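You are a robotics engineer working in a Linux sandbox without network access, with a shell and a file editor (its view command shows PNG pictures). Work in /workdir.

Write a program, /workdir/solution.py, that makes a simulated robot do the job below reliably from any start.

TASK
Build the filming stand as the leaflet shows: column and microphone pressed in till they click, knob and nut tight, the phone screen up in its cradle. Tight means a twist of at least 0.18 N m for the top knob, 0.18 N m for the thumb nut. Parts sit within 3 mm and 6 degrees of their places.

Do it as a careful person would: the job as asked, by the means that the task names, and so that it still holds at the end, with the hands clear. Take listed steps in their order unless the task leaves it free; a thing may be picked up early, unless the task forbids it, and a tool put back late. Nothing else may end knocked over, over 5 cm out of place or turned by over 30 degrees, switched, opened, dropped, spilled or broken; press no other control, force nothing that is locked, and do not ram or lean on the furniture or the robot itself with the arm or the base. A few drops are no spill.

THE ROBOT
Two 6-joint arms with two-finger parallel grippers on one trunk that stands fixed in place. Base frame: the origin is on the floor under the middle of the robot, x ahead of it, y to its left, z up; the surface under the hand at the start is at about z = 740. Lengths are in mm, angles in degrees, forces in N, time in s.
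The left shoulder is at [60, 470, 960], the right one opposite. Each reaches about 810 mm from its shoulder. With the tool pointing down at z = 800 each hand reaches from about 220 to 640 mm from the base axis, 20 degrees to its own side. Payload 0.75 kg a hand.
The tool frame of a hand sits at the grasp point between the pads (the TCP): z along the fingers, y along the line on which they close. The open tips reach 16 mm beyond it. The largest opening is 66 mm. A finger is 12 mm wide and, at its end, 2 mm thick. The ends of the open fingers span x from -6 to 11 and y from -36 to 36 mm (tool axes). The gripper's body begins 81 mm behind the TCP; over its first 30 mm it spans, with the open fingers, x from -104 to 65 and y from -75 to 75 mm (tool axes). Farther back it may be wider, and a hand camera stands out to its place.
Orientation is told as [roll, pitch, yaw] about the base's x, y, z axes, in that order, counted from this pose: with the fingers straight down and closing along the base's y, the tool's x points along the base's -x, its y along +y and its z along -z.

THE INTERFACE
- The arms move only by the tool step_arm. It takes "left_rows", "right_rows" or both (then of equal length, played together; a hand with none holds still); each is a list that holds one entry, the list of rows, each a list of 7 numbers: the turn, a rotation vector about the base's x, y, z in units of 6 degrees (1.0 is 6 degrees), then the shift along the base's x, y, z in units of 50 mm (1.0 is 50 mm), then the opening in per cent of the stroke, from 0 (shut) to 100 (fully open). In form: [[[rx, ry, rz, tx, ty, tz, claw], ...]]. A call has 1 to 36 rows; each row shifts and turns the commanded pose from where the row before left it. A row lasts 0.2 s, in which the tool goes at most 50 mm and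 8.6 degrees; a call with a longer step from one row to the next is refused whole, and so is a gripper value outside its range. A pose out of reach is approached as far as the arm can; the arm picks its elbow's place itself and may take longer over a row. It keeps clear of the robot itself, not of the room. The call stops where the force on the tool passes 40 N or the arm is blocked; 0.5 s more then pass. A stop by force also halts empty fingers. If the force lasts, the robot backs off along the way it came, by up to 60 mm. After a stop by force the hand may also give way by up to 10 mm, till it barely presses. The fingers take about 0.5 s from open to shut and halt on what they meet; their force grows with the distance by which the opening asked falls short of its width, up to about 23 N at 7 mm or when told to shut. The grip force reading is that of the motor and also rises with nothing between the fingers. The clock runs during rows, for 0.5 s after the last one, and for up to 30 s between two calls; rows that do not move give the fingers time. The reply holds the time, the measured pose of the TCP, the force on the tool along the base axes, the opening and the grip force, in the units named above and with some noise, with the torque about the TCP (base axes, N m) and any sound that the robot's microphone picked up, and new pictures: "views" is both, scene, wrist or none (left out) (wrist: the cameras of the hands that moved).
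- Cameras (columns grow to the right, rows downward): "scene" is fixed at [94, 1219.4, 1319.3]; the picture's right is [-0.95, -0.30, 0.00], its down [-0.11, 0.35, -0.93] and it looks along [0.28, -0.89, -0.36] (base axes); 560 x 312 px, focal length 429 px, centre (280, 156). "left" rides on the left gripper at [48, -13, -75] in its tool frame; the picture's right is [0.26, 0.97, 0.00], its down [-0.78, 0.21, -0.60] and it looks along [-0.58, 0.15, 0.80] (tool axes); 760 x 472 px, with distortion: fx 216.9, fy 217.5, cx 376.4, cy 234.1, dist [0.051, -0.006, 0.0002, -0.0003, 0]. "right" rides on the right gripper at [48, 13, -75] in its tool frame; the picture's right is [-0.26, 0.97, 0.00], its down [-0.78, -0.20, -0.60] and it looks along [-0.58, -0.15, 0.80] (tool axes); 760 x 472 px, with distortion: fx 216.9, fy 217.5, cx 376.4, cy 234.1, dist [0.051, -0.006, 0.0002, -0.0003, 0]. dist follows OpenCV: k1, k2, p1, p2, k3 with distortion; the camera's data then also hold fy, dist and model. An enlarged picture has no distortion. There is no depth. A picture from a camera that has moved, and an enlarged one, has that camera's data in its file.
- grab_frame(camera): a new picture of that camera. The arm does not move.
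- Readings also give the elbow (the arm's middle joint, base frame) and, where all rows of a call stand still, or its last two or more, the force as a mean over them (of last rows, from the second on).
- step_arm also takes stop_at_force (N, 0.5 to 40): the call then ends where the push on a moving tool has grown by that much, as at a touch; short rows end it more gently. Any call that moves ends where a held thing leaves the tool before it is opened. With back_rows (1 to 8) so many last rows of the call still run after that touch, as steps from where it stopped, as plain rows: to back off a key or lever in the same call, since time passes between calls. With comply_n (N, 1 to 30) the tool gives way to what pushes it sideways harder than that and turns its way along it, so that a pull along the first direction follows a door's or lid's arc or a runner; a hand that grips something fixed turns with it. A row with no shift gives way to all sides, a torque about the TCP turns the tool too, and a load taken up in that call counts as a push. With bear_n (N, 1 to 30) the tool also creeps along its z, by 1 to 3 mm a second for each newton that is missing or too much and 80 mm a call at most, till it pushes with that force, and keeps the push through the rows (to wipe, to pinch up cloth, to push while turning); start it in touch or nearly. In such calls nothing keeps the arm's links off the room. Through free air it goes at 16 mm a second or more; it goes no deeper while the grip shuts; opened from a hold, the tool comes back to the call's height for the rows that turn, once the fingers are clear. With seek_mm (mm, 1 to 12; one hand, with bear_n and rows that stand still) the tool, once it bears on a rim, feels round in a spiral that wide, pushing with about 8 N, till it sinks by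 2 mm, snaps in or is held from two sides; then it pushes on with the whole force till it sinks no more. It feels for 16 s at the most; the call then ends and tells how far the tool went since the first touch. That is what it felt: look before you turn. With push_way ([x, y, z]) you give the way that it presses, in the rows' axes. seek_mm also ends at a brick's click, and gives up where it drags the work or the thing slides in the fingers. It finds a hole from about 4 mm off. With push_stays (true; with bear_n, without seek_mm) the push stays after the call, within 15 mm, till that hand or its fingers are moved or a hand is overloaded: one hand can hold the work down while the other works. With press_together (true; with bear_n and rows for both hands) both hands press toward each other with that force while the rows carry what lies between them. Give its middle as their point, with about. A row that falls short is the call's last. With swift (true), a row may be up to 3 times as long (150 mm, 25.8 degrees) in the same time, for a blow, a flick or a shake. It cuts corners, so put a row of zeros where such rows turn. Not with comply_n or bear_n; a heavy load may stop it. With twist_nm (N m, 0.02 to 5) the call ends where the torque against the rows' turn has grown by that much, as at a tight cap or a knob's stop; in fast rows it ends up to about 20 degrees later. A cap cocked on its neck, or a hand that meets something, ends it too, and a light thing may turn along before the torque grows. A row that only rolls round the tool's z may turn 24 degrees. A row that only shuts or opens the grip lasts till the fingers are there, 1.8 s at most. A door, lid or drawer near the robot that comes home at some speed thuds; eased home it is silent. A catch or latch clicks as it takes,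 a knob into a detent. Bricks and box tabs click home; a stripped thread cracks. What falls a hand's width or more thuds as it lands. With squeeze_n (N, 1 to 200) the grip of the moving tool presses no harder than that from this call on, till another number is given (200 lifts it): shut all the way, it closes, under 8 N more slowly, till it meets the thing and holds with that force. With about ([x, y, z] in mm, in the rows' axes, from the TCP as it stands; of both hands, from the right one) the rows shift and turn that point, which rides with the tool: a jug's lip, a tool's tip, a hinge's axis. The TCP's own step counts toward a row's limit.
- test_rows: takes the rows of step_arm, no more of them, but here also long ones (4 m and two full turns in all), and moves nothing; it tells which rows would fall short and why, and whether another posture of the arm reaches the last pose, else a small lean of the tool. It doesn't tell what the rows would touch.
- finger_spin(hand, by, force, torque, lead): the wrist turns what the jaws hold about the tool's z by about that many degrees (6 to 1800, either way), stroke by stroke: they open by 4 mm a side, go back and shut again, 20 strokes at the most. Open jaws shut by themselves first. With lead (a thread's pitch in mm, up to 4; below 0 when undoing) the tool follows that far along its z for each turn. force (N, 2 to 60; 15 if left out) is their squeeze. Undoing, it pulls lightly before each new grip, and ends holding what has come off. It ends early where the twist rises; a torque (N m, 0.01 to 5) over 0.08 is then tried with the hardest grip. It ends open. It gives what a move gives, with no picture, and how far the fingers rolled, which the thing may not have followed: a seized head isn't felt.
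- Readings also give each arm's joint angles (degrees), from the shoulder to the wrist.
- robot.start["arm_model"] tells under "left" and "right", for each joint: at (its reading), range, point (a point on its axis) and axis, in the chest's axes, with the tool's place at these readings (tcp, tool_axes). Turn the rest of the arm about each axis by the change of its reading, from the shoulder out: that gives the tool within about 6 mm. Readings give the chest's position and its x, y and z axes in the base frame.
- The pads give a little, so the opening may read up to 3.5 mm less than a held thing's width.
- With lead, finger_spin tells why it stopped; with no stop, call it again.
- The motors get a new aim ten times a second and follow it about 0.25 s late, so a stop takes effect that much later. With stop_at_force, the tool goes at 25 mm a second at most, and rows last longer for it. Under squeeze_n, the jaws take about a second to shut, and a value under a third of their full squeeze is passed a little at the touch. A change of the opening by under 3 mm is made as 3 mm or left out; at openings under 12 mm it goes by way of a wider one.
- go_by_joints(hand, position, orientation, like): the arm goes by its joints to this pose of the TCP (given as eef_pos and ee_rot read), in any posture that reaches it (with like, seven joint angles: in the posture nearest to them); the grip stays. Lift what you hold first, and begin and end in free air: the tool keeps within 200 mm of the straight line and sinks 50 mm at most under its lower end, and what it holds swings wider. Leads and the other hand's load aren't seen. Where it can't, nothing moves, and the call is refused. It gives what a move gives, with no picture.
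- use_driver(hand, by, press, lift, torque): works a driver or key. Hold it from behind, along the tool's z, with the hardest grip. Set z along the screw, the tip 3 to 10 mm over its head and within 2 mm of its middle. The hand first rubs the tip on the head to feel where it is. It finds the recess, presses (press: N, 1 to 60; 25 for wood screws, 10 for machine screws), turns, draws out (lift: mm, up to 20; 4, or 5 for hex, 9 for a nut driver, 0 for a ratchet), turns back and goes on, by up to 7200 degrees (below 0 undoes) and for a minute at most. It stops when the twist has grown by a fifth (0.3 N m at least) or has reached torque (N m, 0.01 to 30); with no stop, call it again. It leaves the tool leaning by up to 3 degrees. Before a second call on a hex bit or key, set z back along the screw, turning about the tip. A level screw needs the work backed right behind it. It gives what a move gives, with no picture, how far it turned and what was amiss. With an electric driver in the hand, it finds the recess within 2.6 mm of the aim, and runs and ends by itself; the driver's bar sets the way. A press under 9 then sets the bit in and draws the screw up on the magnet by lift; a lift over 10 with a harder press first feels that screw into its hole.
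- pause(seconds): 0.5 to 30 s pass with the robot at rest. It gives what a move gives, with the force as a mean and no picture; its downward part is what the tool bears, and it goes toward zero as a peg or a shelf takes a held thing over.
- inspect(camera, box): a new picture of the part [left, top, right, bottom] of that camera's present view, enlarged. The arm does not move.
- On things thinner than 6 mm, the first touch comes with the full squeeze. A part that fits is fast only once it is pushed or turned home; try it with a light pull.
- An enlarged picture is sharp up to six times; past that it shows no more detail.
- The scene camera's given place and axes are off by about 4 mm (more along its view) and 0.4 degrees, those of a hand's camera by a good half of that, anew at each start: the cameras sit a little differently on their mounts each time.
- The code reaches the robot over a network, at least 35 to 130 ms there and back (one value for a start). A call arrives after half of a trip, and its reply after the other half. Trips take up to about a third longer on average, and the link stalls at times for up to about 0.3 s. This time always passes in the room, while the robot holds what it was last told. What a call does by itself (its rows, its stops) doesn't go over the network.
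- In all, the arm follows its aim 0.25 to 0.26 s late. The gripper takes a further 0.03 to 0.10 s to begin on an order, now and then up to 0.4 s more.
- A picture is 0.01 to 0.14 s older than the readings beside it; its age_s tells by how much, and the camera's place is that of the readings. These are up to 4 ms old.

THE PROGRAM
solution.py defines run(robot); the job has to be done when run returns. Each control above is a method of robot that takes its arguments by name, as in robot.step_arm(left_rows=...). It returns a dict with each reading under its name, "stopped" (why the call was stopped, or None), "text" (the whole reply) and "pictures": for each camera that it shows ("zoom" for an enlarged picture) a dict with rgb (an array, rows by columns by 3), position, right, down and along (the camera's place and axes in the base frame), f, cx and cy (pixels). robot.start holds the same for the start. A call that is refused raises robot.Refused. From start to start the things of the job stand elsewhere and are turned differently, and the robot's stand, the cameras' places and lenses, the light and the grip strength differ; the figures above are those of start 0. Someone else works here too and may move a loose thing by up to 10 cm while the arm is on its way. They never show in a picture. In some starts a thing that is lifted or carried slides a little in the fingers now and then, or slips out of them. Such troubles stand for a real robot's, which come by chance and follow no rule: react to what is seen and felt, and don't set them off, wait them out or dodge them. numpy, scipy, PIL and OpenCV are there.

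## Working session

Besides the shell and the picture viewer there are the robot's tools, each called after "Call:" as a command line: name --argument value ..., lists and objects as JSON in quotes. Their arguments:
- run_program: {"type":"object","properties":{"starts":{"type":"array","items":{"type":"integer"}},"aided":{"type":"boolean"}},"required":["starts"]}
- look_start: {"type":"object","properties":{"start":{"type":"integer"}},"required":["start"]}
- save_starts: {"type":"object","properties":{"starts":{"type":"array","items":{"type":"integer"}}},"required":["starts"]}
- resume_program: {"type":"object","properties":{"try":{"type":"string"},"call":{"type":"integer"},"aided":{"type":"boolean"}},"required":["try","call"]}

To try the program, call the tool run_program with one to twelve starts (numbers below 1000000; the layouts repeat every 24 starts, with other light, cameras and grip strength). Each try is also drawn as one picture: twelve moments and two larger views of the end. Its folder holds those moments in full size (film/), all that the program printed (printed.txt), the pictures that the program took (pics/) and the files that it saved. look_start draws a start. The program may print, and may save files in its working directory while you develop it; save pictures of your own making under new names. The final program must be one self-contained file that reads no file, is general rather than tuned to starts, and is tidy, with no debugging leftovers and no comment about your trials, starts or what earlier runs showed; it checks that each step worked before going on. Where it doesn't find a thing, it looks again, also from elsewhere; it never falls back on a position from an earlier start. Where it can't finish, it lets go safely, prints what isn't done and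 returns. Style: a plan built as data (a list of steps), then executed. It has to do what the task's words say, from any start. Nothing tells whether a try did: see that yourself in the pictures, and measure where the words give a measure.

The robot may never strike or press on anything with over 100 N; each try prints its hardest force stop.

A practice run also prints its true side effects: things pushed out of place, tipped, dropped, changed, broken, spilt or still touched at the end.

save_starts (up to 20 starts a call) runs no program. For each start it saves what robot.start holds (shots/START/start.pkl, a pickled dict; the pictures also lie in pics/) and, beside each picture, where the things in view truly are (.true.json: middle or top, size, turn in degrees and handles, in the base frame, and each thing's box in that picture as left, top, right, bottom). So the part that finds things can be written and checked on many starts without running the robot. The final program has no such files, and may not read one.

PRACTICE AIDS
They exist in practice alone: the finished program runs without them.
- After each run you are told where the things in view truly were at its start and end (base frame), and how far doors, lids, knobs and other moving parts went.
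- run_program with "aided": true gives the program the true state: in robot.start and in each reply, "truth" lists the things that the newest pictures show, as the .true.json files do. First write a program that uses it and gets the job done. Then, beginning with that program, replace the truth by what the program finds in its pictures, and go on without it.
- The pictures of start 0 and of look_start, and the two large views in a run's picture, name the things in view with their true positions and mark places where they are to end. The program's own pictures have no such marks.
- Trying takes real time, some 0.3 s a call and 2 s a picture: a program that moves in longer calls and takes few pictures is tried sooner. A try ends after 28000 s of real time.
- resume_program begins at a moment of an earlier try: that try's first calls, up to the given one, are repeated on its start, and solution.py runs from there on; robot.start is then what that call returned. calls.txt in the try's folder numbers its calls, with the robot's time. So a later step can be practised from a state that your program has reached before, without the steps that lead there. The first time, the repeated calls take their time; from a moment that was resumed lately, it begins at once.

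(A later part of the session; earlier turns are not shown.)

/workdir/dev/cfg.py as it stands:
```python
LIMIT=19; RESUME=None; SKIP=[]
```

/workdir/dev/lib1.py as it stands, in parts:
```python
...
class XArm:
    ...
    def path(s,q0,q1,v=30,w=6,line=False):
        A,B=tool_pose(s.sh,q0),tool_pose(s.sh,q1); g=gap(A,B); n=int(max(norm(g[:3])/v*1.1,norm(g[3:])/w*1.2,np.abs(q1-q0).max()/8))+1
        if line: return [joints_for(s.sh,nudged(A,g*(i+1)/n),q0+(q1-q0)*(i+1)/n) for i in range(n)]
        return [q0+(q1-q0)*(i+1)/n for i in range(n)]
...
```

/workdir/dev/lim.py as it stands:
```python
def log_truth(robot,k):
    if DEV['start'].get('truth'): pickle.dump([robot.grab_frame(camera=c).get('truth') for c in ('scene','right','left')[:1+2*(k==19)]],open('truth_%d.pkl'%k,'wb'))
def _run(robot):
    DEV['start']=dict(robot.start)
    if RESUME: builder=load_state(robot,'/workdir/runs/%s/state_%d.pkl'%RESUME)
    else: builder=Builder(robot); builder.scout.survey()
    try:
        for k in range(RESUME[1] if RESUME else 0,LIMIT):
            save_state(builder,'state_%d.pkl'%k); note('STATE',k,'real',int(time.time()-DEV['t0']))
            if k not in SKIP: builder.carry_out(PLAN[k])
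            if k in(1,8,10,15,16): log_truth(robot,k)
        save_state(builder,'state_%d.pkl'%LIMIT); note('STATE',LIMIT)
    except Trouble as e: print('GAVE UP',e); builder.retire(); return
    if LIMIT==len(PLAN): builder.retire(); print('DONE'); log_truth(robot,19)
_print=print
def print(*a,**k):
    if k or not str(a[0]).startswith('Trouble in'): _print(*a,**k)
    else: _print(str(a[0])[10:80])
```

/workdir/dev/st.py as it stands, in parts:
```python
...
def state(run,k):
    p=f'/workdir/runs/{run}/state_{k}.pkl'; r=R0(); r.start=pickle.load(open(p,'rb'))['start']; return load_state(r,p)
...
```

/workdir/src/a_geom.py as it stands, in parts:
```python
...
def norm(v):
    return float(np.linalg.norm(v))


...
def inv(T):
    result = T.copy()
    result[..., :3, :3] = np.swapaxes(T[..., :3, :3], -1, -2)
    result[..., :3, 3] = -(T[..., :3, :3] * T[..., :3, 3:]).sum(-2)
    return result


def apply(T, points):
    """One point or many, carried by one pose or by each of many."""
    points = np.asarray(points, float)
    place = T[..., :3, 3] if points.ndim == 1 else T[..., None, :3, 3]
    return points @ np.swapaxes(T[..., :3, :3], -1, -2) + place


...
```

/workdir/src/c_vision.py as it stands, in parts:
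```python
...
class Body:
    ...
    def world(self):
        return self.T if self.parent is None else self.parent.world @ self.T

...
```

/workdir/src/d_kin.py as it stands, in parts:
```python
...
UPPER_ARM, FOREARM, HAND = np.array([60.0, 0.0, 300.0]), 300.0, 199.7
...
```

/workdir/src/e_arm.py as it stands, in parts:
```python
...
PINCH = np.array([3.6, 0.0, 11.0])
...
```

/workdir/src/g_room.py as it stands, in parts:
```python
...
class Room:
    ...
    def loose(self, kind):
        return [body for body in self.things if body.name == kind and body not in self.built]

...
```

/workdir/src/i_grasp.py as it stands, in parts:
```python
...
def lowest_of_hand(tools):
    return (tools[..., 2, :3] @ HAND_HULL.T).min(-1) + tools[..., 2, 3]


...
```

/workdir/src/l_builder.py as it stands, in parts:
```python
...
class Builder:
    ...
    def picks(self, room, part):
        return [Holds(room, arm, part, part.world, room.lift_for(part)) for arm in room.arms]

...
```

```bash
cd /workdir && cat src/e_arm.py && cat src/g_room.py
```

```text
# ---------------------------------------------------------------------------
# One arm: its readings, its calibration, its camera and its soft joints
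# ---------------------------------------------------------------------------
PINCH = np.array([3.6, 0.0, 11.0])


class Trouble(Exception):
    """Something did not go as planned; the step may be tried again."""


class Blocked(Trouble):
    """There is no free way for an arm; it has not moved."""


def camera_pose(picture):
    axes = np.array([picture["right"], picture["down"], picture["along"]]).T
    return pose(picture["position"], Rotation.from_matrix(axes).as_matrix())


def orientation(angles):
    return pose(R=Rotation.from_euler("xyz", angles, degrees=True).as_matrix()) @ DOWN


class Shot:
    """Pictures from one posture of an arm, with a camera of their own that stays when the arm goes on."""

    def __init__(self, arm, views):
        self.arm, self.q, self.views = arm, arm.q, views
        self.camera = Body("camera", None, arm.camera.world)
        blinders = [Body(body.name, body.shape, inv(self.camera.T) @ body.world, self.camera)
                    for body in arm.blinders + [arm.held] * bool(arm.held)]
        for view in views:
            view.camera, view.blinders = self.camera, blinders

    @cached_property
    def open(self):
        """A mask of the first view at a quarter of its size: 1 where the robot doesn't hide the table."""
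        view = self.views[0]
        uv = np.stack(np.meshgrid(*(np.arange(0, n, 4) for n in view.size)), -1)
        hidden = view.hidden(view.ground(uv.reshape(-1, 2)), []).reshape(uv.shape[:2])
        return cv2.erode(np.float32(~hidden), None)

    def sees(self, point, hiders):
        view = self.views[0]
        return view.inside(view.project(point), 8) and not view.hidden(point[None], hiders)[0]


class Lag:
    """How far the aims of soft joints must lie from where they are to be. It is learnt as the arm moves.

    Its terms: three weights that make the arm sag, then each joint's dead band, then what is left over."""
    STIFFNESS = np.radians([70, 300, 260, 58, 45, 12])

    def __init__(self):
        self.terms = np.array([16, 6, 2.1, 0.14, 0.72, 0.45, 0.2, 0.2, 0.1, 0, -0.1, 0.5, 0, -0.1, 0])
        self.doubt = np.diag([3, 1, 0.3, 0.05, 0.15, 0.12, 0.1, 0.1, 0.1, 0.1, 0.3, 0.5, 0.2, 0.2, 0.2]) ** 2

    def slopes(self, q, ways):
        sag = -weighing(q) / self.STIFFNESS[:, None]
        each = np.eye(6) + 0 * sag[..., :1]
        return np.concatenate([sag, each * np.asarray(ways)[..., None], each], -1)

    def aim(self, q, ways=0):
        """The aims for these postures, reached with the joints going these ways (-1 to 1)."""
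        return q + self.slopes(q, ways) @ self.terms

    def learn(self, aim, q, ways, gone):
        """Takes in where an aim has brought the arm in free air, so many degrees from where it was."""
        back, slopes = np.linalg.inv(jacobian(q)), self.slopes(q, ways)
        wander = 0.25 * back[:, :3]
        self.doubt[9:, 9:] += (wander @ wander.T + np.eye(6) * 0.05 ** 2) * min(0.05 + gone / 12, 3)
        slack = 0.07 + (1 - np.abs(ways)) * (self.terms[3:9] + 0.2)
        noise = back @ np.diag([0.7] * 3 + [0.1] * 3) ** 2 @ back.T + np.diag(slack ** 2)
        surprise, spread = aim - self.aim(q, ways), slopes @ self.doubt @ slopes.T + noise
        spread *= max(1, surprise @ np.linalg.solve(spread, surprise) / 30)
        gain = self.doubt @ slopes.T @ np.linalg.inv(spread)
        self.terms = self.terms + gain @ surprise
        self.terms[3:9] = self.terms[3:9].clip(0.03)
        self.doubt -= gain @ slopes @ self.doubt

    def reload(self):
        """The hand has taken up or let go of something."""
        self.doubt[2, 2] += 0.5 ** 2


class Arm:
    STROKE = 66.0
    # Standard deviations of the calibration's unknowns: the shoulder's pose, the joints' zeros, the camera's mount
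    DOUBT = np.array([25, 25, 4, 0.7, 0.7, 3, 1.5, 0.7, 0.7, 3, 1.5, 4, 2, 2, 2, 0.25, 0.25, 0.25])

    def __init__(self, robot, side, pair):
        self.robot, self.side, self.pair = robot, side, pair
        pair.append(self)
        self.sign = 1 if side == "right" else -1
        self.signs = np.array([self.sign, 1, 1, self.sign, 1, self.sign])
        model, chest = robot.start["arm_model"][side], np.array(robot.start["chest position"])
        self.shoulder = pose(chest + model["point"][1])
        tool = pose(chest + model["tcp"], Rotation.from_matrix(np.array(model["tool_axes"]).T).as_matrix())
        self.told_mount = inv(tool) @ camera_pose(robot.start["pictures"][side])
        self.lens = View(robot.start["pictures"][side], None)
        self.hand = Body("hand", palm_shape(self.sign))
        self.camera = Body("camera", None, self.told_mount, self.hand)
        self.fingers = [Body("finger", finger_shape(s), parent=self.hand) for s in (-1, 1)]
        self.links = [Body("upper arm", UPPER_ARM_SHAPE), Body("forearm", FOREARM_SHAPE)]
        self.told_root, self.errors, self.fixes = self.shoulder, np.zeros(18), []
        self.root, self.trim = self.shoulder, np.eye(4)
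        self.held, self.hold, self.clicks, self.lag = None, None, 0, Lag()
        self.read(robot.start)
        self.aim, self.opening, self.astray = self.q.copy(), self.width, True

    @property
    def other(self):
        return next(arm for arm in self.pair if arm is not self)

    @property
    def bodies(self):
        return [self.hand, *self.fingers, *self.links] + [self.held] * bool(self.held)

    @property
    def blinders(self):
        """The robot's bodies that may hide something from this arm's camera."""
        return self.fingers + self.other.bodies

    # Readings and calibration

    def read(self, reply):
        self.width, self.force = reply[self.side + "_width"], np.array(reply[self.side + "_contact_force"])
        self.moment = np.array(reply[self.side + "_moment"])
        self.q = np.delete(reply[self.side + "_joint angles"], 2) * self.signs
        self.refine(shifted(orientation(reply[self.side + "_ee_rot"]), reply[self.side + "_eef_pos"]), 0.1)

    def refine(self, tool, turn_noise):
        """Sharpens the joint readings by a reading of the tool's pose and moves the arm's bodies there."""
        J, weights = jacobian(self.q), 1 / np.array([0.07] * 3 + [turn_noise] * 3) ** 2
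        miss = gap(self.shoulder @ tool_pose(self.q), tool)
        self.q = self.q + np.linalg.solve(J.T @ (J * weights[:, None]) + np.eye(6) / 0.2 ** 2, J.T @ (weights * miss))
        self.update()

    def update(self):
        chain = self.frames(self.q)
        self.links[0].T, self.links[1].T, self.hand.T = chain[1], chain[2], chain[-1]
        for finger, s in zip(self.fingers, (-1, 1)):
            finger.T = pose(Y * s * self.width / 2)

    def frames(self, q):
        *joints, tool = frames(np.asarray(q) + self.errors[6:12])
        return [self.root @ T for T in joints + [tool @ self.trim]]

    def joints(self, T):
        """The readings at which the tool truly is at T."""
        return joints_for(inv(self.root) @ T @ inv(self.trim)) - self.errors[6:12]

    def movers(self, q, opening, load=None):
        """The arm's shapes with their poses in these postures; load is a shape with its pose in the hand."""
        chain = self.frames(np.atleast_2d(q))
        parts = [(self.hand.shape, np.eye(4))] + ([load] if load else [])
        parts += [(finger.shape, pose(Y * s * opening / 2)) for finger, s in zip(self.fingers, (-1, 1))]
        return [(shape, chain[-1] @ T) for shape, T in parts] + [(FOREARM_SHAPE, chain[2])]

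    @property
    def load(self):
        return self.held and (self.held.shape, self.held.T)

    def camera_at(self, q, errors):
        return nudged(self.told_root, errors[:6]) @ tool_pose(q + errors[6:12]) @ nudged(self.told_mount, errors[12:])

    def camera_slopes(self, q):
        here = self.camera_at(q, self.errors)
        return np.stack([gap(here, self.camera_at(q, self.errors + 0.01 * step)) * 100 for step in np.eye(18)], -1)

    def calibrate(self):
        """Finds the errors that explain where the camera was seen to be: fixes of readings, pose and covariance."""
        for _ in range(4):
            H = np.diag(1 / self.DOUBT ** 2)
            g = -H @ self.errors
            if self.fixes:
                q, seen, spread = map(np.array, zip(*self.fixes))
                weights = np.linalg.inv(spread + np.diag([0.3] * 3 + [0.08] * 3) ** 2)
                slopes, miss = self.camera_slopes(q), gap(self.camera_at(q, self.errors), seen)
                weights /= 1 + np.einsum("ni,nij,nj->n", miss, weights, miss)[:, None, None] / 100 * (_ > 1)
                H = H + np.einsum("nia,nij,njb->ab", slopes, weights, slopes)
                g = g + np.einsum("nia,nij,nj->a", slopes, weights, miss)
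            self.errors = self.errors + np.linalg.solve(H, g)
        self.root, self.camera.T = nudged(self.told_root, self.errors[:6]), nudged(self.told_mount, self.errors[12:])
        self.trim = np.eye(4)
        self.update()

    def keep_trim(self):
        """Takes the hand's pose, as a fit has left it, for true till the next long move."""
        self.trim = self.trim @ inv(self.frames(self.q)[-1]) @ self.hand.T

    # Pictures

    def picture(self, points=None):
        """The camera's whole view, or an enlarged one of these points."""
        if points is None:
            picture = self.robot.grab_frame(camera=self.side)["pictures"][self.side]
        else:
            size = self.lens.size
            uv = self.lens.pixels(apply(inv(self.camera.world), points)).clip(0, size)
            half = size / 2 * np.clip((np.ptp(uv, axis=0) / size).max() + 0.03, 1 / 6, 0.95)
            middle = ((uv.min(0) + uv.max(0)) / 2).clip(half, size - half)
            box = [int(v) for v in (*(middle - half), *(middle + half))]
            picture = self.robot.inspect(camera=self.side, box=box)["pictures"]["zoom"]
        self.refine(camera_pose(picture) @ inv(self.told_mount), 0.02)
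        view = View(picture, self.camera)
        view.blinders = self.blinders
        return view

    # Motion

    def call(self, method, **arguments):
        try:
            reply = getattr(self.robot, method)(**arguments)
        except self.robot.Refused as refusal:
            raise Trouble(f"the {self.side} arm refused a move ({refusal})") from refusal
        for arm in self.pair:
            arm.read(reply)
        self.clicks += len(re.findall("snap|click", "".join(re.findall("heard:.*", reply["text"]))))
        return reply

    def sync(self):
        """In free air: gives the arm an aim that is known exactly, a little over where it is."""
        aim = self.lag.aim(self.q) - (0, 3, 0, 0, 0, 0)
        T = self.shoulder @ tool_pose(aim)
        angles = Rotation.from_matrix((T @ DOWN)[:3, :3]).as_euler("xyz", degrees=True)
        with suppress(Trouble):
            reply = self.call("go_by_joints", hand=self.side, position=T[:3, 3].tolist(), orientation=angles.tolist(),
                              like=np.insert(aim * self.signs, 2, 0).tolist())
            self.astray = bool(reply["stopped"])
            self.aim = self.q.copy() if self.astray else aim

    def send(self, aims, openings=None):
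        """Plays these joint aims, a row each, with these openings or with the one that the fingers have."""
        poses = tool_pose(np.vstack([self.aim, aims]))
        rows, openings = [], [self.opening] * len(aims) if openings is None else openings
        for step, self.opening in zip(gap(poses[:-1], poses[1:]), openings):
            n = int(max(norm(step[:3]) / 48, norm(step[3:]) / 8.3)) + 1
            claw = float(np.clip(100 * self.opening / self.STROKE, 0, 100))
            rows += [[*(step[3:] / 6 / n).tolist(), *(step[:3] / 50 / n).tolist(), claw]] * n
        for start in range(0, len(rows), 36):
            reply = self.call("step_arm", **{self.side + "_rows": [rows[start:start + 36]]})
            if reply["stopped"]:
                self.aim, self.astray = self.q.copy(), True
                raise Trouble(f"the {self.side} arm was stopped ({reply['stopped']})")
        self.aim = np.array(aims[-1])

    def follow(self, path, free=True, openings=None):
        """Goes through these postures, a row each. In free air the lag is learnt."""
        start = self.q
        if leeway(path).min() < min(leeway(start), 0) - 4:
            raise Blocked(f"the {self.side} arm can't reach that far")
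        ways = np.clip(np.diff(np.vstack([start, path]), axis=0) / 0.04, -1, 1)
        aims = self.lag.aim(path, ways)
        self.send(np.vstack([aims, aims[-1]]), None if openings is None else [*openings, openings[-1]])
        if free:
            self.lag.learn(self.aim, self.q, ways[-1], norm((self.q - start) * (1, 1, 1, 0.5, 0.5, 0.2)))

    def trace(self, tools, pace, free=True):
        """Goes from the first of these poses through the others, at so many millimetres a row and no joint hurrying."""
        path, steps = self.joints(tools), np.linalg.norm(gap(tools[:-1], tools[1:]).reshape(-1, 2, 3), axis=2)
        rows = np.hstack([steps / (pace, min(0.75 * pace, 6)), np.abs(np.diff(path, axis=0)) / 7]).max(1)
        self.follow(paced(path, rows), free)

    def glide(self, goal, pace, free=True):
        """Goes straight to a pose."""
        self.trace(between(self.hand.T, goal, 12), pace, free)

    def settle(self, goal, tolerance, tries, way=Z):
        """Comes to a pose afresh from that way till the tool lies within the tolerance across it; returns the miss."""
        q = self.joints(goal)
        run_up, least = self.joints(shifted(goal, 6 * way)) - q, np.array([0.15, 0.35, 0.4, 0.35, 0.35, 0.3])
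        outward = np.where(way @ self.root[:3, :3] @ jacobian(q)[:3] < 0, -1, 1)
        run_up = np.where(np.abs(run_up) < least, outward * least, run_up)
        for _ in range(tries):
            self.follow(q + np.outer((1, 1, 0.5, 0), run_up))
            miss = apply(self.hand.T, PINCH) - apply(goal, PINCH)
            note("  try", miss, self.q - q, np.sign(run_up), q.round())
            if norm(np.cross(miss, way)) < tolerance and abs(miss @ way) < 1.6:
                break
        return miss

    def push(self, q, force):
        """How far beyond a posture the aim must lie for the fingertips to exert this force."""
        J, R = jacobian(q + self.errors[6:12]), self.root[:3, :3]
        torque = np.cross(self.hand.T[:3, :3] @ PINCH / 1000, force)
        return (np.degrees(J[:3].T @ (force @ R)) / 1000 + J[3:].T @ (torque @ R)) / Lag.STIFFNESS

    def bear_down(self, start, force):
        """Presses down where the tool touched at the pose start, stirring a little; returns how far it had sunk."""
        sunk = (apply(start, PINCH) - apply(self.hand.T, PINCH))[2]
        q = self.joints(shifted(start, -sunk * Z))
        if leeway(q) < -8:
            raise Trouble(f"the {self.side} arm can't reach that far")
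        aim = self.lag.aim(q, np.sign(self.push(q, -Z)))
        self.send([aim + self.push(q, push) for push in (*circle(2, -force, n=4), -force * Z)])
        return sunk

    def relax(self):
        """Stays where it is and presses no more."""
        self.send(np.linspace(self.aim, self.lag.aim(self.q), 4)[1:])

    def stroke(self, axis, start, angle, opening):
        """Turns the tool from the pose start clockwise about the z of a frame, opens it and goes back a little higher.

        Returns the torque that the turn met at its end, and how far the tool was then pulled aside."""
        tools = axis @ spin(2, np.linspace(0, -angle, int(angle / 3) + 2)) @ inv(axis) @ start
        tools = tools[:max(2, np.append(leeway(self.joints(tools)) > -3, False).argmin())]
        self.trace(shifted(tools, -Z), 8, free=False)
        lever = (self.hand.place - axis[:3, 3]) @ self.root[:3, :3] / 1000
        torque, aside = (self.moment + np.cross(lever, self.force))[2], gap(tools[-1], self.hand.T)[:2]
        note("stroke", torque, self.force, gap(tools[-1], self.hand.T).round(1), self.other.force, self.width)
        self.grip(opening)
        self.trace(shifted(tools, np.outer(np.minimum(np.arange(len(tools)), 2.5), Z))[::-1], 8)
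        return torque, aside

    def grip(self, opening):
        self.send([self.aim], [opening])
# ---------------------------------------------------------------------------
# The room: what stands where, and ways through it
# ---------------------------------------------------------------------------
BACK_OFF, LIFT = 45.0, 40.0


def cheapest(costs, surcharge, slack=0.0, most=None):
    """The index of the least cost plus surcharge(index), which is dear to reckon; None if all are infinite.

    One that is within slack of the least will do, and so will the best of the most likely ones."""
    least, choice = np.inf, None
    for i in np.argsort(costs)[:most]:
        if not costs[i] + slack < least:
            break
        total = costs[i] + surcharge(i)
        if total < least:
            least, choice = total, i
    return choice


def crowding(room, least, ample, price):
    """The cost of so little room: nothing where it is ample, the price at the least, infinite below that."""
    return np.where(room >= least, price * ((ample - np.minimum(room, ample)) / (ample - least)) ** 2, np.inf)


def strain(q):
    """The cost of a posture: infinite out of reach, and rising near the joints' limits."""
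    room = np.minimum(q - JOINT_LOW, JOINT_HIGH - q) / (10, 10, 14, 40, 16, 25)
    return np.where(leeway(q) > 0, 20 * (np.maximum(1 - room, 0) ** 2).sum(-1), np.inf)


def travel_length(a, b):
    """About how many millimetres the hand's parts go from one posture to another."""
    return np.linalg.norm((a - b) * (8, 8, 7, 4, 4, 3), axis=-1)


def exposure(places):
    """The cost of carrying a thing through these places, by how far it could fall and how near to the table's edge."""
    heights, inside = places[:, 2].clip(1), places[:, 0] - TABLE_FRONT
    return heights / 40 + 40 * np.clip(1 - (inside - 20) / (0.6 * heights), 0, 1)


class Room:
    # Ways out of a tight place: so far up, toward the shoulder and back along the tool
    LIFTS = ((0, 0, 0), (40, 0, 0), (10, 0, 50), (90, 0, 0), (70, 20, 70), (160, 0, 0), (160, 60, 0), (140, 40, 90),
             (250, 130, 0), (320, 240, 0))

    def __init__(self, arms):
        self.arms = arms
        self.table, self.wall = Body("table", TABLE_SHAPE), Body("wall", WALL_SHAPE)
        self.stand = Body("stand", STAND_SHAPE)
        self.things, self.built, self.shunned = [Body("unseen", UNSEEN_SHAPE)], [], []

    def locate_stand(self):
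        right, left = sorted(self.arms, key=lambda arm: -arm.sign)
        across = left.root[:3, 3] - right.root[:3, 3]
        T = spin(2, np.degrees(np.arctan2(-across[0], across[1])))
        self.stand.T = shifted(T, right.root[:3, 3] - apply(T, right.shoulder[:3, 3]))

    @property
    def standing(self):
        return [body for body in self.things if all(body is not arm.held for arm in self.arms)]

    def obstacles(self, but=None):
        return [self.table, self.wall, self.stand] + [body for body in self.standing if body is not but]

    def loose(self, kind):
        return [body for body in self.things if body.name == kind and body not in self.built]

    def seat(self, step):
        """A step's host, and the pose in which its part is to sit."""
        host = next(body for body in self.built if body.name == step.host)
        return host, host.world @ pose(step.seat)

    def lift_for(self, part, least=LIFT):
        """How far a part has to rise to be free of what it sits in or on."""
        lifts = least + np.arange(0, 200, 10)
        free = clearance([(part.shape, shifted(part.world, np.outer(lifts, Z)))], self.obstacles(part), 7) > 6
        return lifts[free.argmax()]

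    def raised(self, arm, q, height, pull, back):
        """The posture with the tool drawn back, higher and nearer to the shoulder, or nearer still if it must be."""
        T = arm.frames(q)[-1] @ pose(-back * Z)
        inward = unit((arm.root[:3, 3] - T[:3, 3]) * (1, 1, 0))
        options = arm.joints(shifted(T, height * Z + np.outer(pull + np.arange(0, 300, 10), inward)))
        options = options[options[:, 2] > min(q[2], JOINT_LOW[2] + 6) - 1]
        if height == 0 or not len(options):
            return q
        lifted = np.clip(options[0], JOINT_LOW, JOINT_HIGH)
        if np.abs(lifted - q)[[3, 5]].max() > 60:
            lifted[3:] = q[3:]
        return lifted

    def room_for(self, arm, q, opening, cap=30):
        return clearance(arm.movers(q, opening, arm.load), self.obstacles() + arm.other.bodies, cap)

    def way_out(self, arm, q, is_free):
        """Postures from q on, found by groping at random, to one from which the arm can rise freely."""
        ways, latest = [[q]], [q]
        for aim in np.random.default_rng(0).uniform(JOINT_LOW, JOINT_HIGH, (500, 6)):
            if latest and is_free(latest[-1], self.raised(arm, latest[-1], *self.LIFTS[-2])):
                return latest
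            way = ways[travel_length(np.array([way[-1] for way in ways]), aim).argmin()]
            step = way[-1] + (aim - way[-1]) * 40 / travel_length(aim, way[-1])
            latest = way + [step] if is_free(way[-1], step) else []
            ways += [latest] * bool(latest)
        return [q]

    def route(self, arm, goal, opening):
        """A way from the arm's posture to the goal, lifted at either end as far as need be; the fingers change to
        the opening on its middle leg. Returns its postures, and the opening and the room in each."""
        ends = ((arm.q, arm.width), (goal, opening))
        allowances = [(q, self.room_for(arm, q, width)[0] - 1.5) for q, width in ends]

        @cache
        def leg(a, b, openings, least=6.5):
            """Near an end that is tight itself, less than the least room will do."""
            path = np.linspace(a, b, int(travel_length(np.array(a), b) / 22) + 2)
            room = np.min([self.room_for(arm, path, each) for each in set(openings)], 0)
            needed = np.min([start + travel_length(path, q) / 10 for q, start in allowances], 0).clip(None, least)
            costs = 0.25 * (30 - room) ** 2 + (exposure(arm.frames(path)[-1][:, :3, 3]) if arm.held else 0)
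            return path, np.full(len(path), openings[-1]), room, costs[1:].sum() if all(room >= needed) else np.inf

        def legs(out, into):
            stations = [tuple(q) for q in out + into]
            openings = [arm.width] * len(out) + [opening] * len(into)
            return map(leg, stations, stations[1:], zip(openings, openings[1:]))

        def danger(i):
            total = 0
            for *_, cost in legs(*routes[i]):
                total += cost
                if total == np.inf:
                    break
            return total

        def escape(q, width, least):
            return self.way_out(arm, q, lambda a, b: leg(tuple(a), tuple(b), (width,), least)[-1] < np.inf)

        for least in (None, 14, 6.5):
            first, last = (escape(*end, least) if least else [end[0]] for end in ends)
            lifted = [[self.raised(arm, way[-1], *lift) for lift in self.LIFTS] for way in (first, last)]
            routes = [([*first, a], [b, *last[::-1]]) for a in lifted[0] for b in lifted[1]]
            choice = cheapest([travel_length(np.diff(a + b, axis=0), 0).sum() for a, b in routes], danger, 40)
            if choice is not None:
                return map(np.concatenate, list(zip(*legs(*routes[choice])))[:3])
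        raise Blocked(f"there is no free way for the {arm.side} arm")

    def travel(self, arm, goal, opening=Arm.STROKE):
        """Takes the arm to a posture: swiftly where there is room, slowly near things and at both ends."""
        if leeway(goal) < -4:
            raise Blocked(f"the {arm.side} arm can't reach that far")
        if arm.astray:
            arm.sync()
        arm.trim = np.eye(4)
        path, openings, room = self.route(arm, goal, arm.width if arm.held else opening)
        lengths = travel_length(path[1:], path[:-1])
        gone = np.concatenate([[0], np.cumsum(lengths)])
        pace = np.minimum(np.interp(room, (8, 30), (16, 55)), 16 + 0.4 * np.minimum(gone, gone[-1] - gone))
        rows = paced(np.column_stack([path, openings]), lengths / np.minimum(pace[1:], pace[:-1]))
        arm.follow(rows[:, :6], openings=None if arm.held else rows[:, 6])

    def vantage(self, arm, points, hiders, keep_off=(), across=None, ranges=(170, 230, 300, 380)):
        """A posture in which the arm's camera sees the points well, from across that direction if one is given.

        keep_off: shapes with their poses, which the arm must leave room for."""
        middle, mount = points.mean(0), arm.camera.T
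        turns = aimed(*np.meshgrid(np.arange(0, 360, 15), np.arange(-15, 76, 15))).reshape(-1, 4, 4)
        turns = np.vstack([turns, turns @ spin(2, 180)])
        marks = [apply(mount, unit((0, -rise, 1)) * distance) for rise in (0.3, 0.65) for distance in ranges]
        q = np.vstack([arm.q] + [arm.joints(shifted(turns, middle - apply(turns, mark))) for mark in marks])
        q = q[leeway(q) > 0]
        cameras = arm.frames(q)[-1] @ mount
        sights, local = middle - cameras[:, :3, 3], apply(inv(cameras), middle)
        distances, slant = np.linalg.norm(sights, axis=1), unit(sights)
        costs = strain(q) + np.abs(distances - ranges[0]) / 7 + np.minimum(travel_length(q, arm.q) / 50, 12)
        costs += np.where(unit(local) @ unit((0, -0.45, 1)) > 0.93, 0, np.inf) + 10 * (np.abs(q - arm.q).max(1) > 0)
        if across is None:
            costs += 80 * (1 + slant[:, 2])
        else:
            costs += 50 * (unit(slant[:, :2]) @ across[:2]) ** 2 + 60 * (slant[:, 2] + 0.55) ** 2
        obstacles = self.obstacles() + arm.other.bodies
        others = [Body("", shape, T) for shape, poses in keep_off for T in poses]

        def surcharge(i):
            unseen = hidden_from(cameras[i, :3, 3], points, hiders + arm.other.bodies).mean()
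            movers = arm.movers(q[i], Arm.STROKE)
            cost = 150 * unseen + crowding(clearance(movers, obstacles, 35), 15, 35, 30)[0]
            return cost + crowding(clearance(movers, others, 50), 25, 50, 30)[0] if np.isfinite(cost) else cost

        i = cheapest(costs, surcharge, 8, 500)
        return None if i is None else q[i]
```

```bash
cd /workdir && cat dev/x22.py && cat dev/mock.py && cat dev/st.py && grep -n "def leaflet" -A32 src/h_search.py
```

```text
import sys,os; sys.path.insert(0,'dev')
from st import *
np.set_printoptions(precision=1,suppress=True,linewidth=200)
for a,kind in (('032_start11:0','long spacer'),('032_start11:6','long spacer'),('032_start12:2','microphone'),('032_start18:5','yoke'),('032_start22:0','column')):
    run,k=a.split(':'); b=state(run,int(k)); room=b.room; part=room.loose(kind)[0]; step=[s for s in PLAN if s.part==kind][0]
    print('==',a,kind,part.place,'lift',room.lift_for(part))
    def report(tag):
        P=b.picks(room,part); print('  ',tag,[(p.arm.side[0],int(np.isfinite(p.bounds).any(1).sum()),int(np.isfinite(p.costs).sum()),np.sort(p.costs)[:2]) for p in P])
    report('all')
    for x in list(room.things):
        if x is not part and (norm(x.place-part.place)<200 or x.name=='leaflet'):
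            i=room.things.index(x); room.things.pop(i); report('without '+x.name); room.things.insert(i,x)
    if k!='0' or kind=='column':
        S=b.seats(room,step,part,room.arms); print('   seats',[(p.arm.side[0],int(np.isfinite(p.costs).sum()),np.sort(p.costs)[:2]) for p in S])
# mock.py LAYOUT|RUN[:K] ... : runs the plan on a perfect kinematic robot with perfect sight
exec(open('/workdir/dev/prep.py').read())
H=open('/workdir/dev/hook.py').read(); exec(H[H.index('def load_state'):H.index('def truth(')]); exec(H[H.index('def desc'):H.index('def spy(')])
import traceback
DEV={}; M=dict(t=0,calls=0,turned=0,worst=[]); V=os.environ.get('V','')
def note(*a):
    if a[0] in('TURN','ASIDE') or V: print('   ',*['%.1f'%x if isinstance(x,float) else x for x in a])
Lag.aim=lambda s,q,ways=0: q+0
Lag.learn=lambda *a: None
def send(s,aims,openings=None):
    if openings is not None: s.opening=openings[-1]
    aims=np.array(aims); room=M['b'].room; who=sys._getframe(2).f_code.co_name
    M['t']+=.2*len(aims)+.65; M['calls']+=1
    if who=='travel':
        r=min(room.room_for(s,q,s.width if openings is None else openings[i])[0] for i,q in enumerate(aims))
        if r<3: print('    close travel',s.side,round(r,1))
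    s.q=aims[-1].copy(); s.aim=s.q.copy()
    if s.opening>0: s.width=min(s.opening,66)
    elif s.hold and not s.held: s.width=max(s.hold.width-.8,0)
    s.update()
Arm.send=send; Arm.sync=lambda s: setattr(s,'astray',False)
def bear(s,start,force): s.clicks+=force>10 and s.hold.part.name!='base'; M['t']+=1.7; return 0
Arm.bear_down=bear
_stroke=Arm.stroke
def stroke(s,axis,start,angle,opening):
    shut=s.opening==0; M['turned']=M['turned']+angle if shut else 0; _stroke(s,axis,start,angle,opening)
    M['h']=M.get('h',0)-shut*angle/360*PITCH
    return .1+.3*(shut and M['h']<0),np.zeros(2)
Arm.stroke=stroke
def pic(s,points=None): M['calls']+=1; M['t']+=.15
Arm.picture=pic
Scout.match=lambda s,*a: True
def study(s,arms,host,mouth,span,radii=None):
    M['calls']+=2
    if host.name in('knob','nut'): M['h']=host.T[2,3]-[x for x in PLAN if x.part==host.name][0].seat[2]
    return {b:.9 for b in s.room.things}
Scout.study=study
Scout.take_stock=lambda s: print('    STOCK')
_choose=Builder.choose
def choose(s,step):
    t=time.time(); r=_choose(s,step); h=r[1]; c=h[0].cost+h[1].cost
    if c>60 or not r[2] or V or time.time()-t>5 or step.part in os.environ.get('SHOW',''): print('   ',step.part,r[0].place.round(),desc(h[0]),'|',desc(h[1]),apply(h[0].grasp,PINCH).round(),'' if r[2] else 'via %s'%h[1].part.place.round(),'%.0fs'%(time.time()-t))
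    return r
Builder.choose=choose
class R0:
    Refused=Exception
def builder_for(a):
    if a.isdigit():
        s=int(a); arms,shots=cached(s); b=Builder(arms[0].robot); room=b.room; room.arms[:]=arms; room.locate_stand()
        room.things=[Body(n,SHAPES[n],T) for n,T in pickle.load(open(f'/workdir/dev/found_{s}.pkl','rb')) if n!='leaflet']
        if s==7: [x for x in room.things if x.name=='column'][0].T=pose((100,-165,4))
        room.built=[room.things[0]]; room.things.append(Body('leaflet',SHAPES['leaflet'],Search(shots,[]).leaflet()))
        for x in arms: x.q=PARKED.copy(); x.aim=x.q.copy(); x.width=x.opening=66; x.astray=False; x.update()
        return b,0
    run,k=(a+':0').split(':')[:2]; p=f'/workdir/runs/{run}/state_{k}.pkl'; r=R0(); r.start=pickle.load(open(p,'rb'))['start']; b=load_state(r,p)
    for x in b.room.arms: x.q=PARKED.copy(); x.aim=x.q.copy(); x.width=x.opening=66; x.astray=False; x.update()
    return b,int(k)
def play(a):
    b,k=builder_for(a); M.update(b=b,t=0,calls=0); t0=time.time(); print('==',a)
    try:
        for step in PLAN[k:int(os.environ.get('TO',99))]: b.carry_out(step)
        b.retire()
    except Trouble as e: print('    GAVE UP',e)
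    except Exception: traceback.print_exc()
    print('    sim %.0f s, %d calls, cpu %.0f s'%(M['t'],M['calls'],time.time()-t0)); return b
if __name__=='__main__':
    for a in sys.argv[1:]: play(a)
exec(open('/workdir/dev/c2.py').read())
exec(open('/workdir/dev/hook.py').read().split("LOG=open")[0])
DEV={}
def note(*a): pass
H=open('/workdir/dev/hook.py').read(); exec(H[H.index('def load_state'):H.index('def truth(')]); exec(H[H.index('def desc'):H.index('def spy(')])
class R0:
    Refused=Exception
def state(run,k):
    p=f'/workdir/runs/{run}/state_{k}.pkl'; r=R0(); r.start=pickle.load(open(p,'rb'))['start']; return load_state(r,p)
def sends(run):
    f=open(f'/workdir/runs/{run}/sends.pkl','rb'); R=[]
    while True:
        try: R.append(pickle.load(f))
        except EOFError: return R
142:    def leaflet(self):
143-        """Where the leaflet stands: on the edge, as long as its foot, that has wood before it and paper behind it."""
144-        across, wood = self.layer(0)[[0, 2 + list(PAINTS).index("wood")]]
145-        spots = np.stack(np.meshgrid(np.arange(165, 300, 2), np.arange(-150, 250, 10), [0]), -1).reshape(-1, 3)
146-        poses = shifted(spin(2, np.arange(-15, 15.5)), spots[:, None]).reshape(-1, 4, 4)
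147-
148-        def along_foot(plan, x):
149-            points = apply(poses, x * X + np.outer(np.linspace(-200, 200, 21), Y))[..., :2]
150-            cells = ((points - self.grid[0, 0]) / self.CELL).round().astype(int)
151-            return plan[cells[..., 0].clip(0, len(plan) - 1), cells[..., 1]].mean(1)
152-
153-        return poses[(along_foot(across, 0) + along_foot(wood, -10) - along_foot(wood, 10)).argmax()]
154-
155-    def overlaps(self, body):
156-        core = body.shape.middle + 0.7 * (body.shape.skin - body.shape.middle)
157-        points = apply(body.world, core)
158-        return any((other.shape.distance(apply(inv(other.world), points), 1) < -1).mean() > 0.25
159-                   for other in self.known if not other.name.endswith("rest"))
160-
161-    def rate(self, body):
162-        """Fits the body to the nearest shots; returns its merit there."""
163-        middle = apply(body.world, body.shape.middle)
164-        shots = [shot for shot in self.shots if shot.sees(middle, self.known)]
165-        shots = sorted(shots, key=lambda shot: norm(shot.camera.place - middle))[:5]
166-        views = [shot.views[int(shot.views[1].inside(shot.views[1].project(middle), 15))] for shot in shots]
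167-        score = fit(views, [body], {body: (4, 4, 3, 4, 4, 4)}, self.known, (6, 4, 2, 1))[body]
168-        return merit_of(score) * min(1, paint_share(body, views, self.known) / 0.3)
169-
170-    def find(self, kind, hints=()):
171-        """The thing of this kind that shows best, or None. hints: poses in which it may well be."""
172-        usual, *others = [resting(kind, tilts) for tilts in KINDS[kind][2]]
173-        hints = [*hints, *(body.world @ pose(4 * Z) for body in self.known if body.name == kind + " rest")]
174-        rated = []
```

```bash
cd /workdir && ls runs | tail -30; ls runs/032_start11 | head -40; df -h . | tail -1; cat dv.sh build.sh lg.sh; cat dev/hooks.py 2>/dev/null | head -170
```

```text
026_start5
027_start13
027_start4
028_start0
029_start0
030_start0
031_start0
031_start1
031_start10
031_start13
031_start2
031_start3
031_start4
031_start5
031_start6
031_start7
031_start8
031_start9
032_start10
032_start11
032_start12
032_start14
032_start15
032_start16
032_start17
032_start18
032_start19
032_start20
032_start21
032_start22
calls.txt
film
film.png
fits
log.txt
pics
printed.txt
sends.pkl
solution.py
state_0.pkl
state_1.pkl
state_2.pkl
state_3.pkl
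state_4.pkl
state_5.pkl
state_6.pkl
truth_1.pkl
/dev/vda        252G  8.8G   73G  11% /
#!/bin/bash
# usage: dv.sh LIMIT [RUN K] [skip list]
cd /workdir; if [ -n "$2" ] && [ "$2" != - ]; then R="('$2',$3)"; else R=None; fi
echo "LIMIT=$1; RESUME=$R; SKIP=[$4]" > dev/cfg.py; ./build.sh dev/hook.py dev/cfg.py dev/lim.py $5
#!/bin/bash
# usage: build.sh [extra files]
cd /workdir; python3 - "$@" <<'PY'
import sys,glob
open('solution.py','w').write('\n\n'.join(open(f).read().rstrip('\n')+'\n' for f in sorted(glob.glob('src/*.py'))+sys.argv[1:]))
PY
python3 -m py_compile solution.py && wc -l solution.py
#!/bin/bash
# usage: lg.sh RUN_startS [from call] [to call] [exclude regex]
grep -v "stock_up\|^  File\|^    \S\|^     *[~^]\|Traceback" /workdir/runs/$1/log.txt | awk -v a=${2:-0} -v b=${3:-99999} '$1+0>=a && $1+0<=b' | grep -Ev "${4:-zzzz}" | tr -s ' ' | sed 's/\[ /[/g; s/ \]/]/g' | cut -c1-${W:-190}
```

```bash
cd /workdir && python3 dev/top.py 032_start11:0 032_start12:0 032_start18:0 032_start22:0 2>&1 | tail -3; cat dev/top.py
```

```text
# top.py RUN:K ... : plan views of the states
import sys,os; sys.path.insert(0,'dev')
from st import *
def plan_view(b,title,S=0.8):
    im=np.full((int(560*S),int(1240*S),3),235,np.uint8)
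    px=lambda p:np.stack([(620-p[...,1])*S,(330-p[...,0])*S],-1).round().astype(np.int32)
    cv2.fillPoly(im,[px(np.array(rect(-150,150,-400,400,0)))],(170,200,240)); cv2.line(im,tuple(px(np.array([-190,-700]))),tuple(px(np.array([-190,700]))),(0,0,0))
    for x in b.room.things:
        for c in x.shape.corners:
            h=cv2.convexHull(px(apply(x.world,c))); cv2.polylines(im,[h],True,(160,0,0) if x in b.room.built else (0,0,0),1)
        cv2.putText(im,x.name[:6],tuple(px(apply(x.world,x.shape.middle))),0,.4,(0,90,0),1,cv2.LINE_AA)
    for a in b.room.arms: cv2.putText(im,'%s %s'%(a.side,a.root[:3,3].round()),(10+600*(a.side=='right'),im.shape[0]-6),0,.45,(0,0,200),1,cv2.LINE_AA)
    cv2.putText(im,title,(10,20),0,.6,(0,0,0),1,cv2.LINE_AA); return im
if __name__=='__main__':
    tile([plan_view(state(a.split(':')[0],int(a.split(':')[1])),a) for a in sys.argv[1:]],2 if len(sys.argv)>3 else 1)
```

View /workdir/dev/sheet.png

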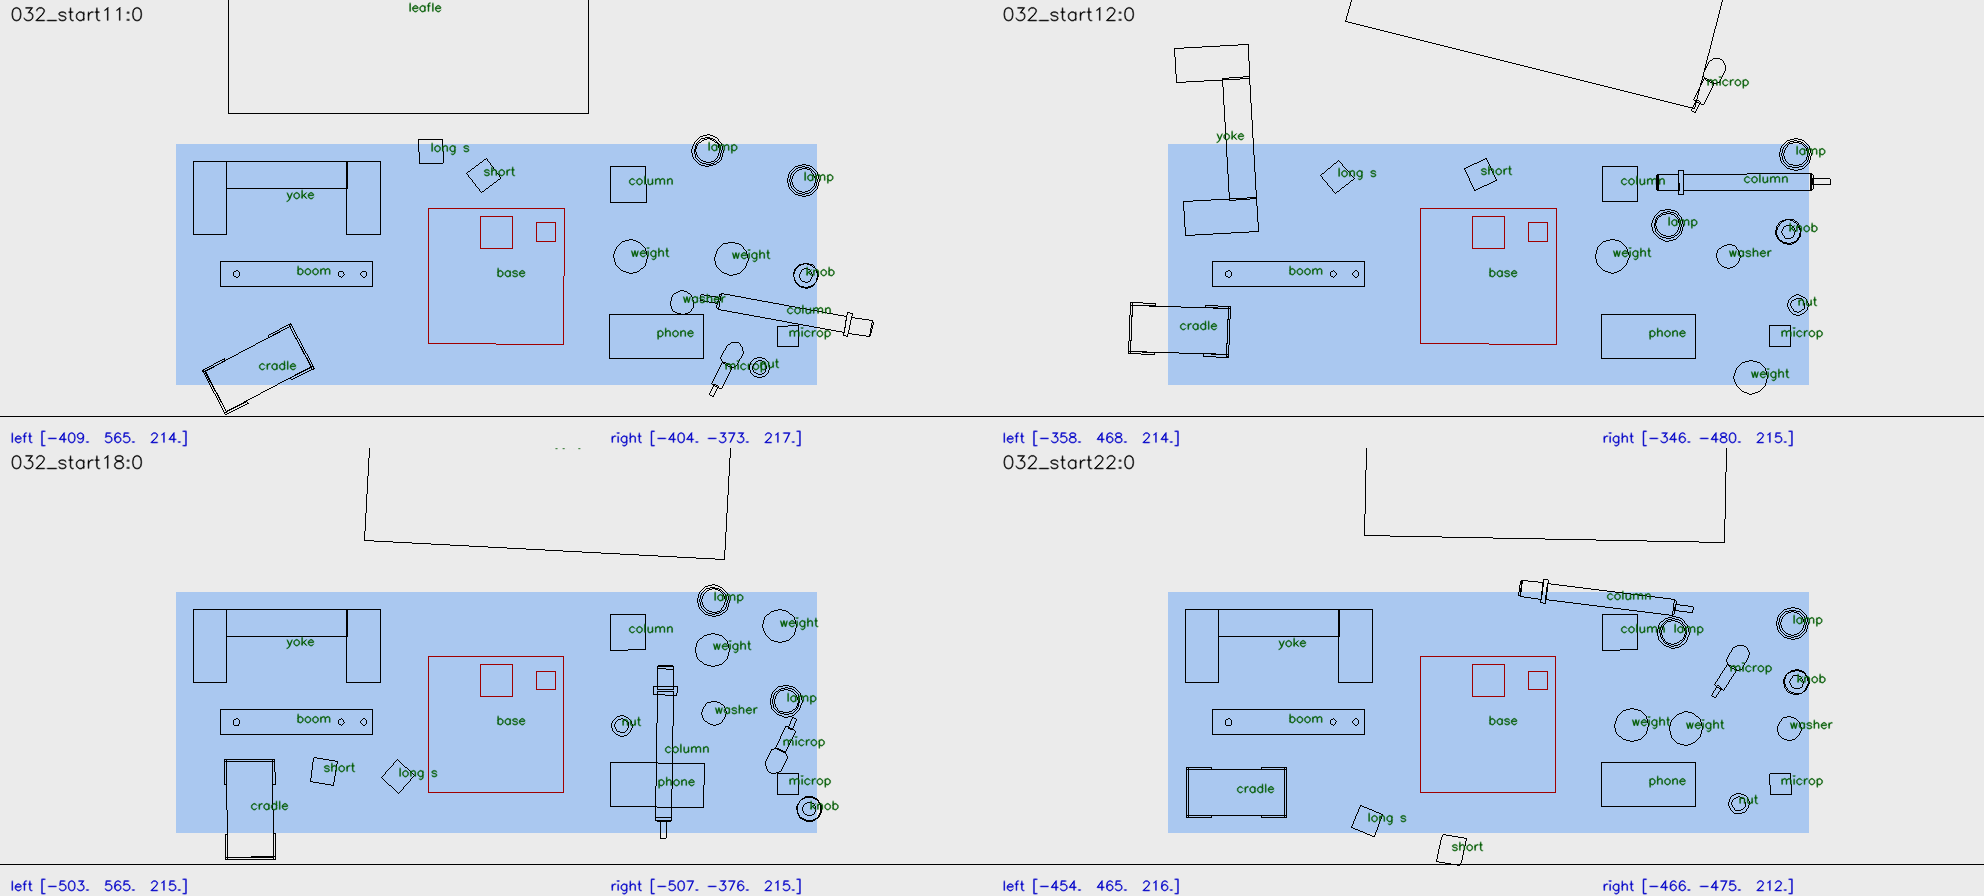

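```bash
cd /workdir && cat > dev/x23.py <<'E'
import sys,os; sys.path.insert(0,'dev')
from st import *
np.set_printoptions(precision=1,suppress=True,linewidth=200)
for a,kind in (('032_start11:0','long spacer'),('032_start22:0','column'),('032_start18:5','yoke')):
    run,k=a.split(':'); b=state(run,int(k)); room=b.room; part=room.loose(kind)[0]
    print('==',a,kind,part.place,'yaw',np.degrees(np.arctan2(part.world[1,0],part.world[0,0])))
    for p in b.picks(room,part):
        arm=p.arm; T=inv(arm.root)@p.tools; wrist=T[...,:3,3]-HAND*T[...,:3,2]; span=np.linalg.norm(wrist,axis=-1); low=lowest_of_hand(p.tools)
        ok=low>-7
        idx=np.argsort(np.where(ok,span,1e9).ravel())[:6]
        print(arm.side,arm.root[:3,3],'errors',arm.errors[6:12])
        for i in idx:
            g,s=np.unravel_index(i,span.shape); print('   span %.0f low %.0f'%(span[g,s],low[g,s]),'bite',apply(p.grasps.turned[g,s],PINCH),'z',(p.tools[g,s][:3,2]).round(2).tolist(),'q',p.q[0,g,s],p.q[-1,g,s])
print(b.room.arms[0].robot.start['arm_model']['left']['range'])
E
OMP_NUM_THREADS=1 python3 dev/x23.py
```

```text
== 032_start11:0 long spacer [141.5  81.7  -0.2] yaw 1.3869966635418607
right [-403.6 -373.   216.7] errors [ 0.1  0.4  0.2 -1.8  0.1  1.6]
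   span 574 low 1 bite [ 0. -0. 64.] z [0.94, 0.02, -0.34] q [ 52.   68.6  48.3 -85.4  47.1 -72.8] [ 52.   63.3  50.9 -82.9  47.3 -76.4]
   span 574 low 17 bite [ 0.  0. 64.] z [0.99, 0.02, -0.17] q [ 52.6  71.5  48.2 -99.4  52.1 118.6] [ 52.6  65.7  52.  -97.8  51.7 116. ]
   span 575 low 35 bite [ 0. -0. 64.] z [0.94, 0.02, -0.34] q [ 51.8  68.1  48.  -84.6  47.  106. ] [ 51.8  63.   50.3 -82.1  47.2 102.2]
   span 577 low 23 bite [ 0. -0. 52.] z [0.94, 0.02, -0.34] q [ 51.8  69.8  46.9 -85.2  47.  106.9] [ 51.8  64.4  49.8 -82.9  47.1 103.5]
   span 577 low 5 bite [ 0.  0. 52.] z [0.99, 0.02, -0.17] q [ 52.6  73.4  46.8 -99.7  52.1 119.2] [ 52.6  67.4  51.1 -98.4  51.8 117. ]
   span 579 low 9 bite [ 0. -0. 38.] z [0.94, 0.02, -0.34] q [ 51.8  71.9  45.5 -85.8  46.9 107.8] [ 51.8  66.2  49.  -83.9  47.1 104.8]
left [-408.6  564.8  213.7] errors [ 0.   0.3 -0.2 -0.9 -0.8 -3. ]
   span 605 low 1 bite [ 0. -0. 64.] z [0.94, 0.02, -0.34] q [-54.6  84.   16.1  73.5  55.   94.3] [-54.6  75.5  25.6  74.2  54.7  93.1]
   span 606 low 35 bite [ 0. -0. 64.] z [0.94, 0.02, -0.34] q [-54.4  85.   12.8  71.9  55.5 -82.9] [-54.4  75.6  24.2  73.2  54.9 -85.2]
   span 606 low 17 bite [ 0.  0. 64.] z [0.99, 0.02, -0.17] q [-55.2   nan   nan   nan   nan   nan] [-55.2  77.3  27.6  89.   55.7 -98.8]
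   span 608 low 23 bite [ 0. -0. 52.] z [0.94, 0.02, -0.34] q [-54.4   nan   nan   nan   nan   nan] [-54.4  77.5  22.5  73.4  54.8 -85.6]
   span 608 low 5 bite [ 0.  0. 52.] z [0.99, 0.02, -0.17] q [-55.2   nan   nan   nan   nan   nan] [-55.2  79.6  25.2  89.   55.7 -98.7]
   span 610 low 9 bite [ 0. -0. 38.] z [0.94, 0.02, -0.34] q [-54.4   nan   nan   nan   nan   nan] [-54.4  80.4  19.3  73.2  54.9 -85.2]
== 032_start22:0 column [155.2 -39.4  16.2] yaw 65.52178511594832
right [-465.8 -475.4  211.5] errors [-0.2 -0.1 -0.3  2.1 -2.7  2.6]
   span 599 low -1 bite [  0.   0. 142.] z [0.11, 0.87, -0.47] q [  11.8   79.1   29.4   64.3   68.3 -101.7] [ 11.8  70.   36.3  63.4  69.2 -99.4]
   span 601 low 5 bite [  0.   0. 142.] z [0.1, 0.78, -0.62] q [ 13.7  77.7  26.3  51.6  68.3 -91.8] [ 13.7  69.6  30.9  50.5  70.3 -88.9]
   span 606 low 5 bite [  0.   0. 128.] z [0.1, 0.78, -0.62] q [ 15.   83.7  14.   49.4  71.1 -85.6] [ 15.   72.9  24.3  49.3  71.4 -85.1]
   span 606 low 5 bite [  0.   0. 142.] z [0.09, 0.66, -0.75] q [15.5  nan  nan  nan  nan  nan] [ 15.5  73.3  19.4  37.7  76.1 102. ]
   span 608 low 5 bite [  0.   0. 142.] z [0.09, 0.66, -0.75] q [16. nan nan nan nan nan] [16. nan nan nan nan nan]
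   span 611 low -7 bite [  0.   0. 112.] z [0.1, 0.78, -0.62] q [16. nan nan nan nan nan] [16. nan nan nan nan nan]
left [-454.3  464.9  216.4] errors [-0.1 -0.  -0.2  1.   0.1 -5.6]
   span 747 low 7 bite [ 0. -0. 78.] z [-0.1, -0.84, -0.53] q [-32.7   nan   nan   nan   nan   nan] [-32.7   nan   nan   nan   nan   nan]
   span 752 low 3 bite [ 0.  0. 78.] z [-0.09, -0.74, -0.67] q [-33.9   nan   nan   nan   nan   nan] [-33.9   nan   nan   nan   nan   nan]
   span 754 low 7 bite [ 0.  0. 78.] z [-0.09, -0.74, -0.67] q [-34.3   nan   nan   nan   nan   nan] [-34.3   nan   nan   nan   nan   nan]
   span 754 low 8 bite [ 0.  0. 60.] z [-0.07, -0.62, -0.79] q [-34.5   nan   nan   nan   nan   nan] [-34.5   nan   nan   nan   nan   nan]
   span 756 low 8 bite [ 0.  0. 60.] z [-0.07, -0.62, -0.79] q [-34.9   nan   nan   nan   nan   nan] [-34.9   nan   nan   nan   nan   nan]
   span 760 low 2 bite [ 0.  0. 95.] z [-0.09, -0.74, -0.67] q [-35.1   nan   nan   nan   nan   nan] [-35.1   nan   nan   nan   nan   nan]
== 032_start18:5 yoke [112.2 262.   -0.1] yaw -0.011758474638913684
right [-506.7 -376.3  215.1] errors [-0.1  0.1  0.1  0.7 -0.7 -0.4]
   span 693 low 2 bite [-25. -96.   9.] z [0.82, 0.0, -0.57] q [52.2  nan  nan  nan  nan  nan] [52.2  nan  nan  nan  nan  nan]
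   span 702 low 2 bite [-25. -96.   9.] z [0.71, 0.0, -0.71] q [50.9  nan  nan  nan  nan  nan] [50.9  nan  nan  nan  nan  nan]
   span 705 low 2 bite [-25. -96.   9.] z [0.71, 0.0, -0.71] q [50.7  nan  nan  nan  nan  nan] [50.7  nan  nan  nan  nan  nan]
   span 718 low 2 bite [-25. -96.   9.] z [0.58, 0.0, -0.82] q [49.2  nan  nan  nan  nan  nan] [49.2  nan  nan  nan  nan  nan]
   span 722 low 2 bite [-25. -96.   9.] z [0.58, 0.0, -0.82] q [48.9  nan  nan  nan  nan  nan] [48.9  nan  nan  nan  nan  nan]
   span 739 low 2 bite [-25. -96.   9.] z [0.42, 0.0, -0.91] q [47.4  nan  nan  nan  nan  nan] [47.4  nan  nan  nan  nan  nan]
left [-502.8  564.6  214.7] errors [-0.   0.  -0.  -0.   0.7  0.7]
   span 475 low 2 bite [-25.  96.   9.] z [0.82, 0.0, -0.57] q [ -26.3   50.5   88.4  116.5   23.2 -134.9] [ -26.3   44.9   90.   107.7   21.6 -125.4]
   span 488 low 2 bite [-25.  96.   9.] z [0.71, 0.0, -0.71] q [-25.3  49.6  84.   77.4  17.3  84.3] [-25.3  44.4  85.1  65.6  18.6  96.7]
   span 492 low 2 bite [-25.  96.   9.] z [0.71, 0.0, -0.71] q [-25.1  49.6  82.9  74.1  17.4 -92.1] [-25.   44.5  83.8  62.6  18.9 -80. ]
   span 511 low 2 bite [-25.  96.   9.] z [0.58, 0.0, -0.82] q [-24.   50.4  76.4  34.3  23.6 127.6] [-24.   45.7  76.8  29.7  27.3 132.8]
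   span 516 low 2 bite [-25.  96.   9.] z [0.58, 0.0, -0.82] q [-23.7  50.7  74.8  32.6  24.5 -50.3] [-23.7  46.1  75.1  28.3  28.2 -45.5]
   span 539 low 2 bite [-25.  96.   9.] z [0.42, 0.0, -0.91] q [-22.6  53.4  65.8  15.1  37.7 146.9] [-22.6  49.2  65.6  13.8  41.9 148.6]
[[-175.0, 175.0], [-104.0, 70.0], [0.0, 0.0], [2.0, 178.0], [-175.0, 175.0], [-105.0, 126.0], [-175.0, 175.0]]
```

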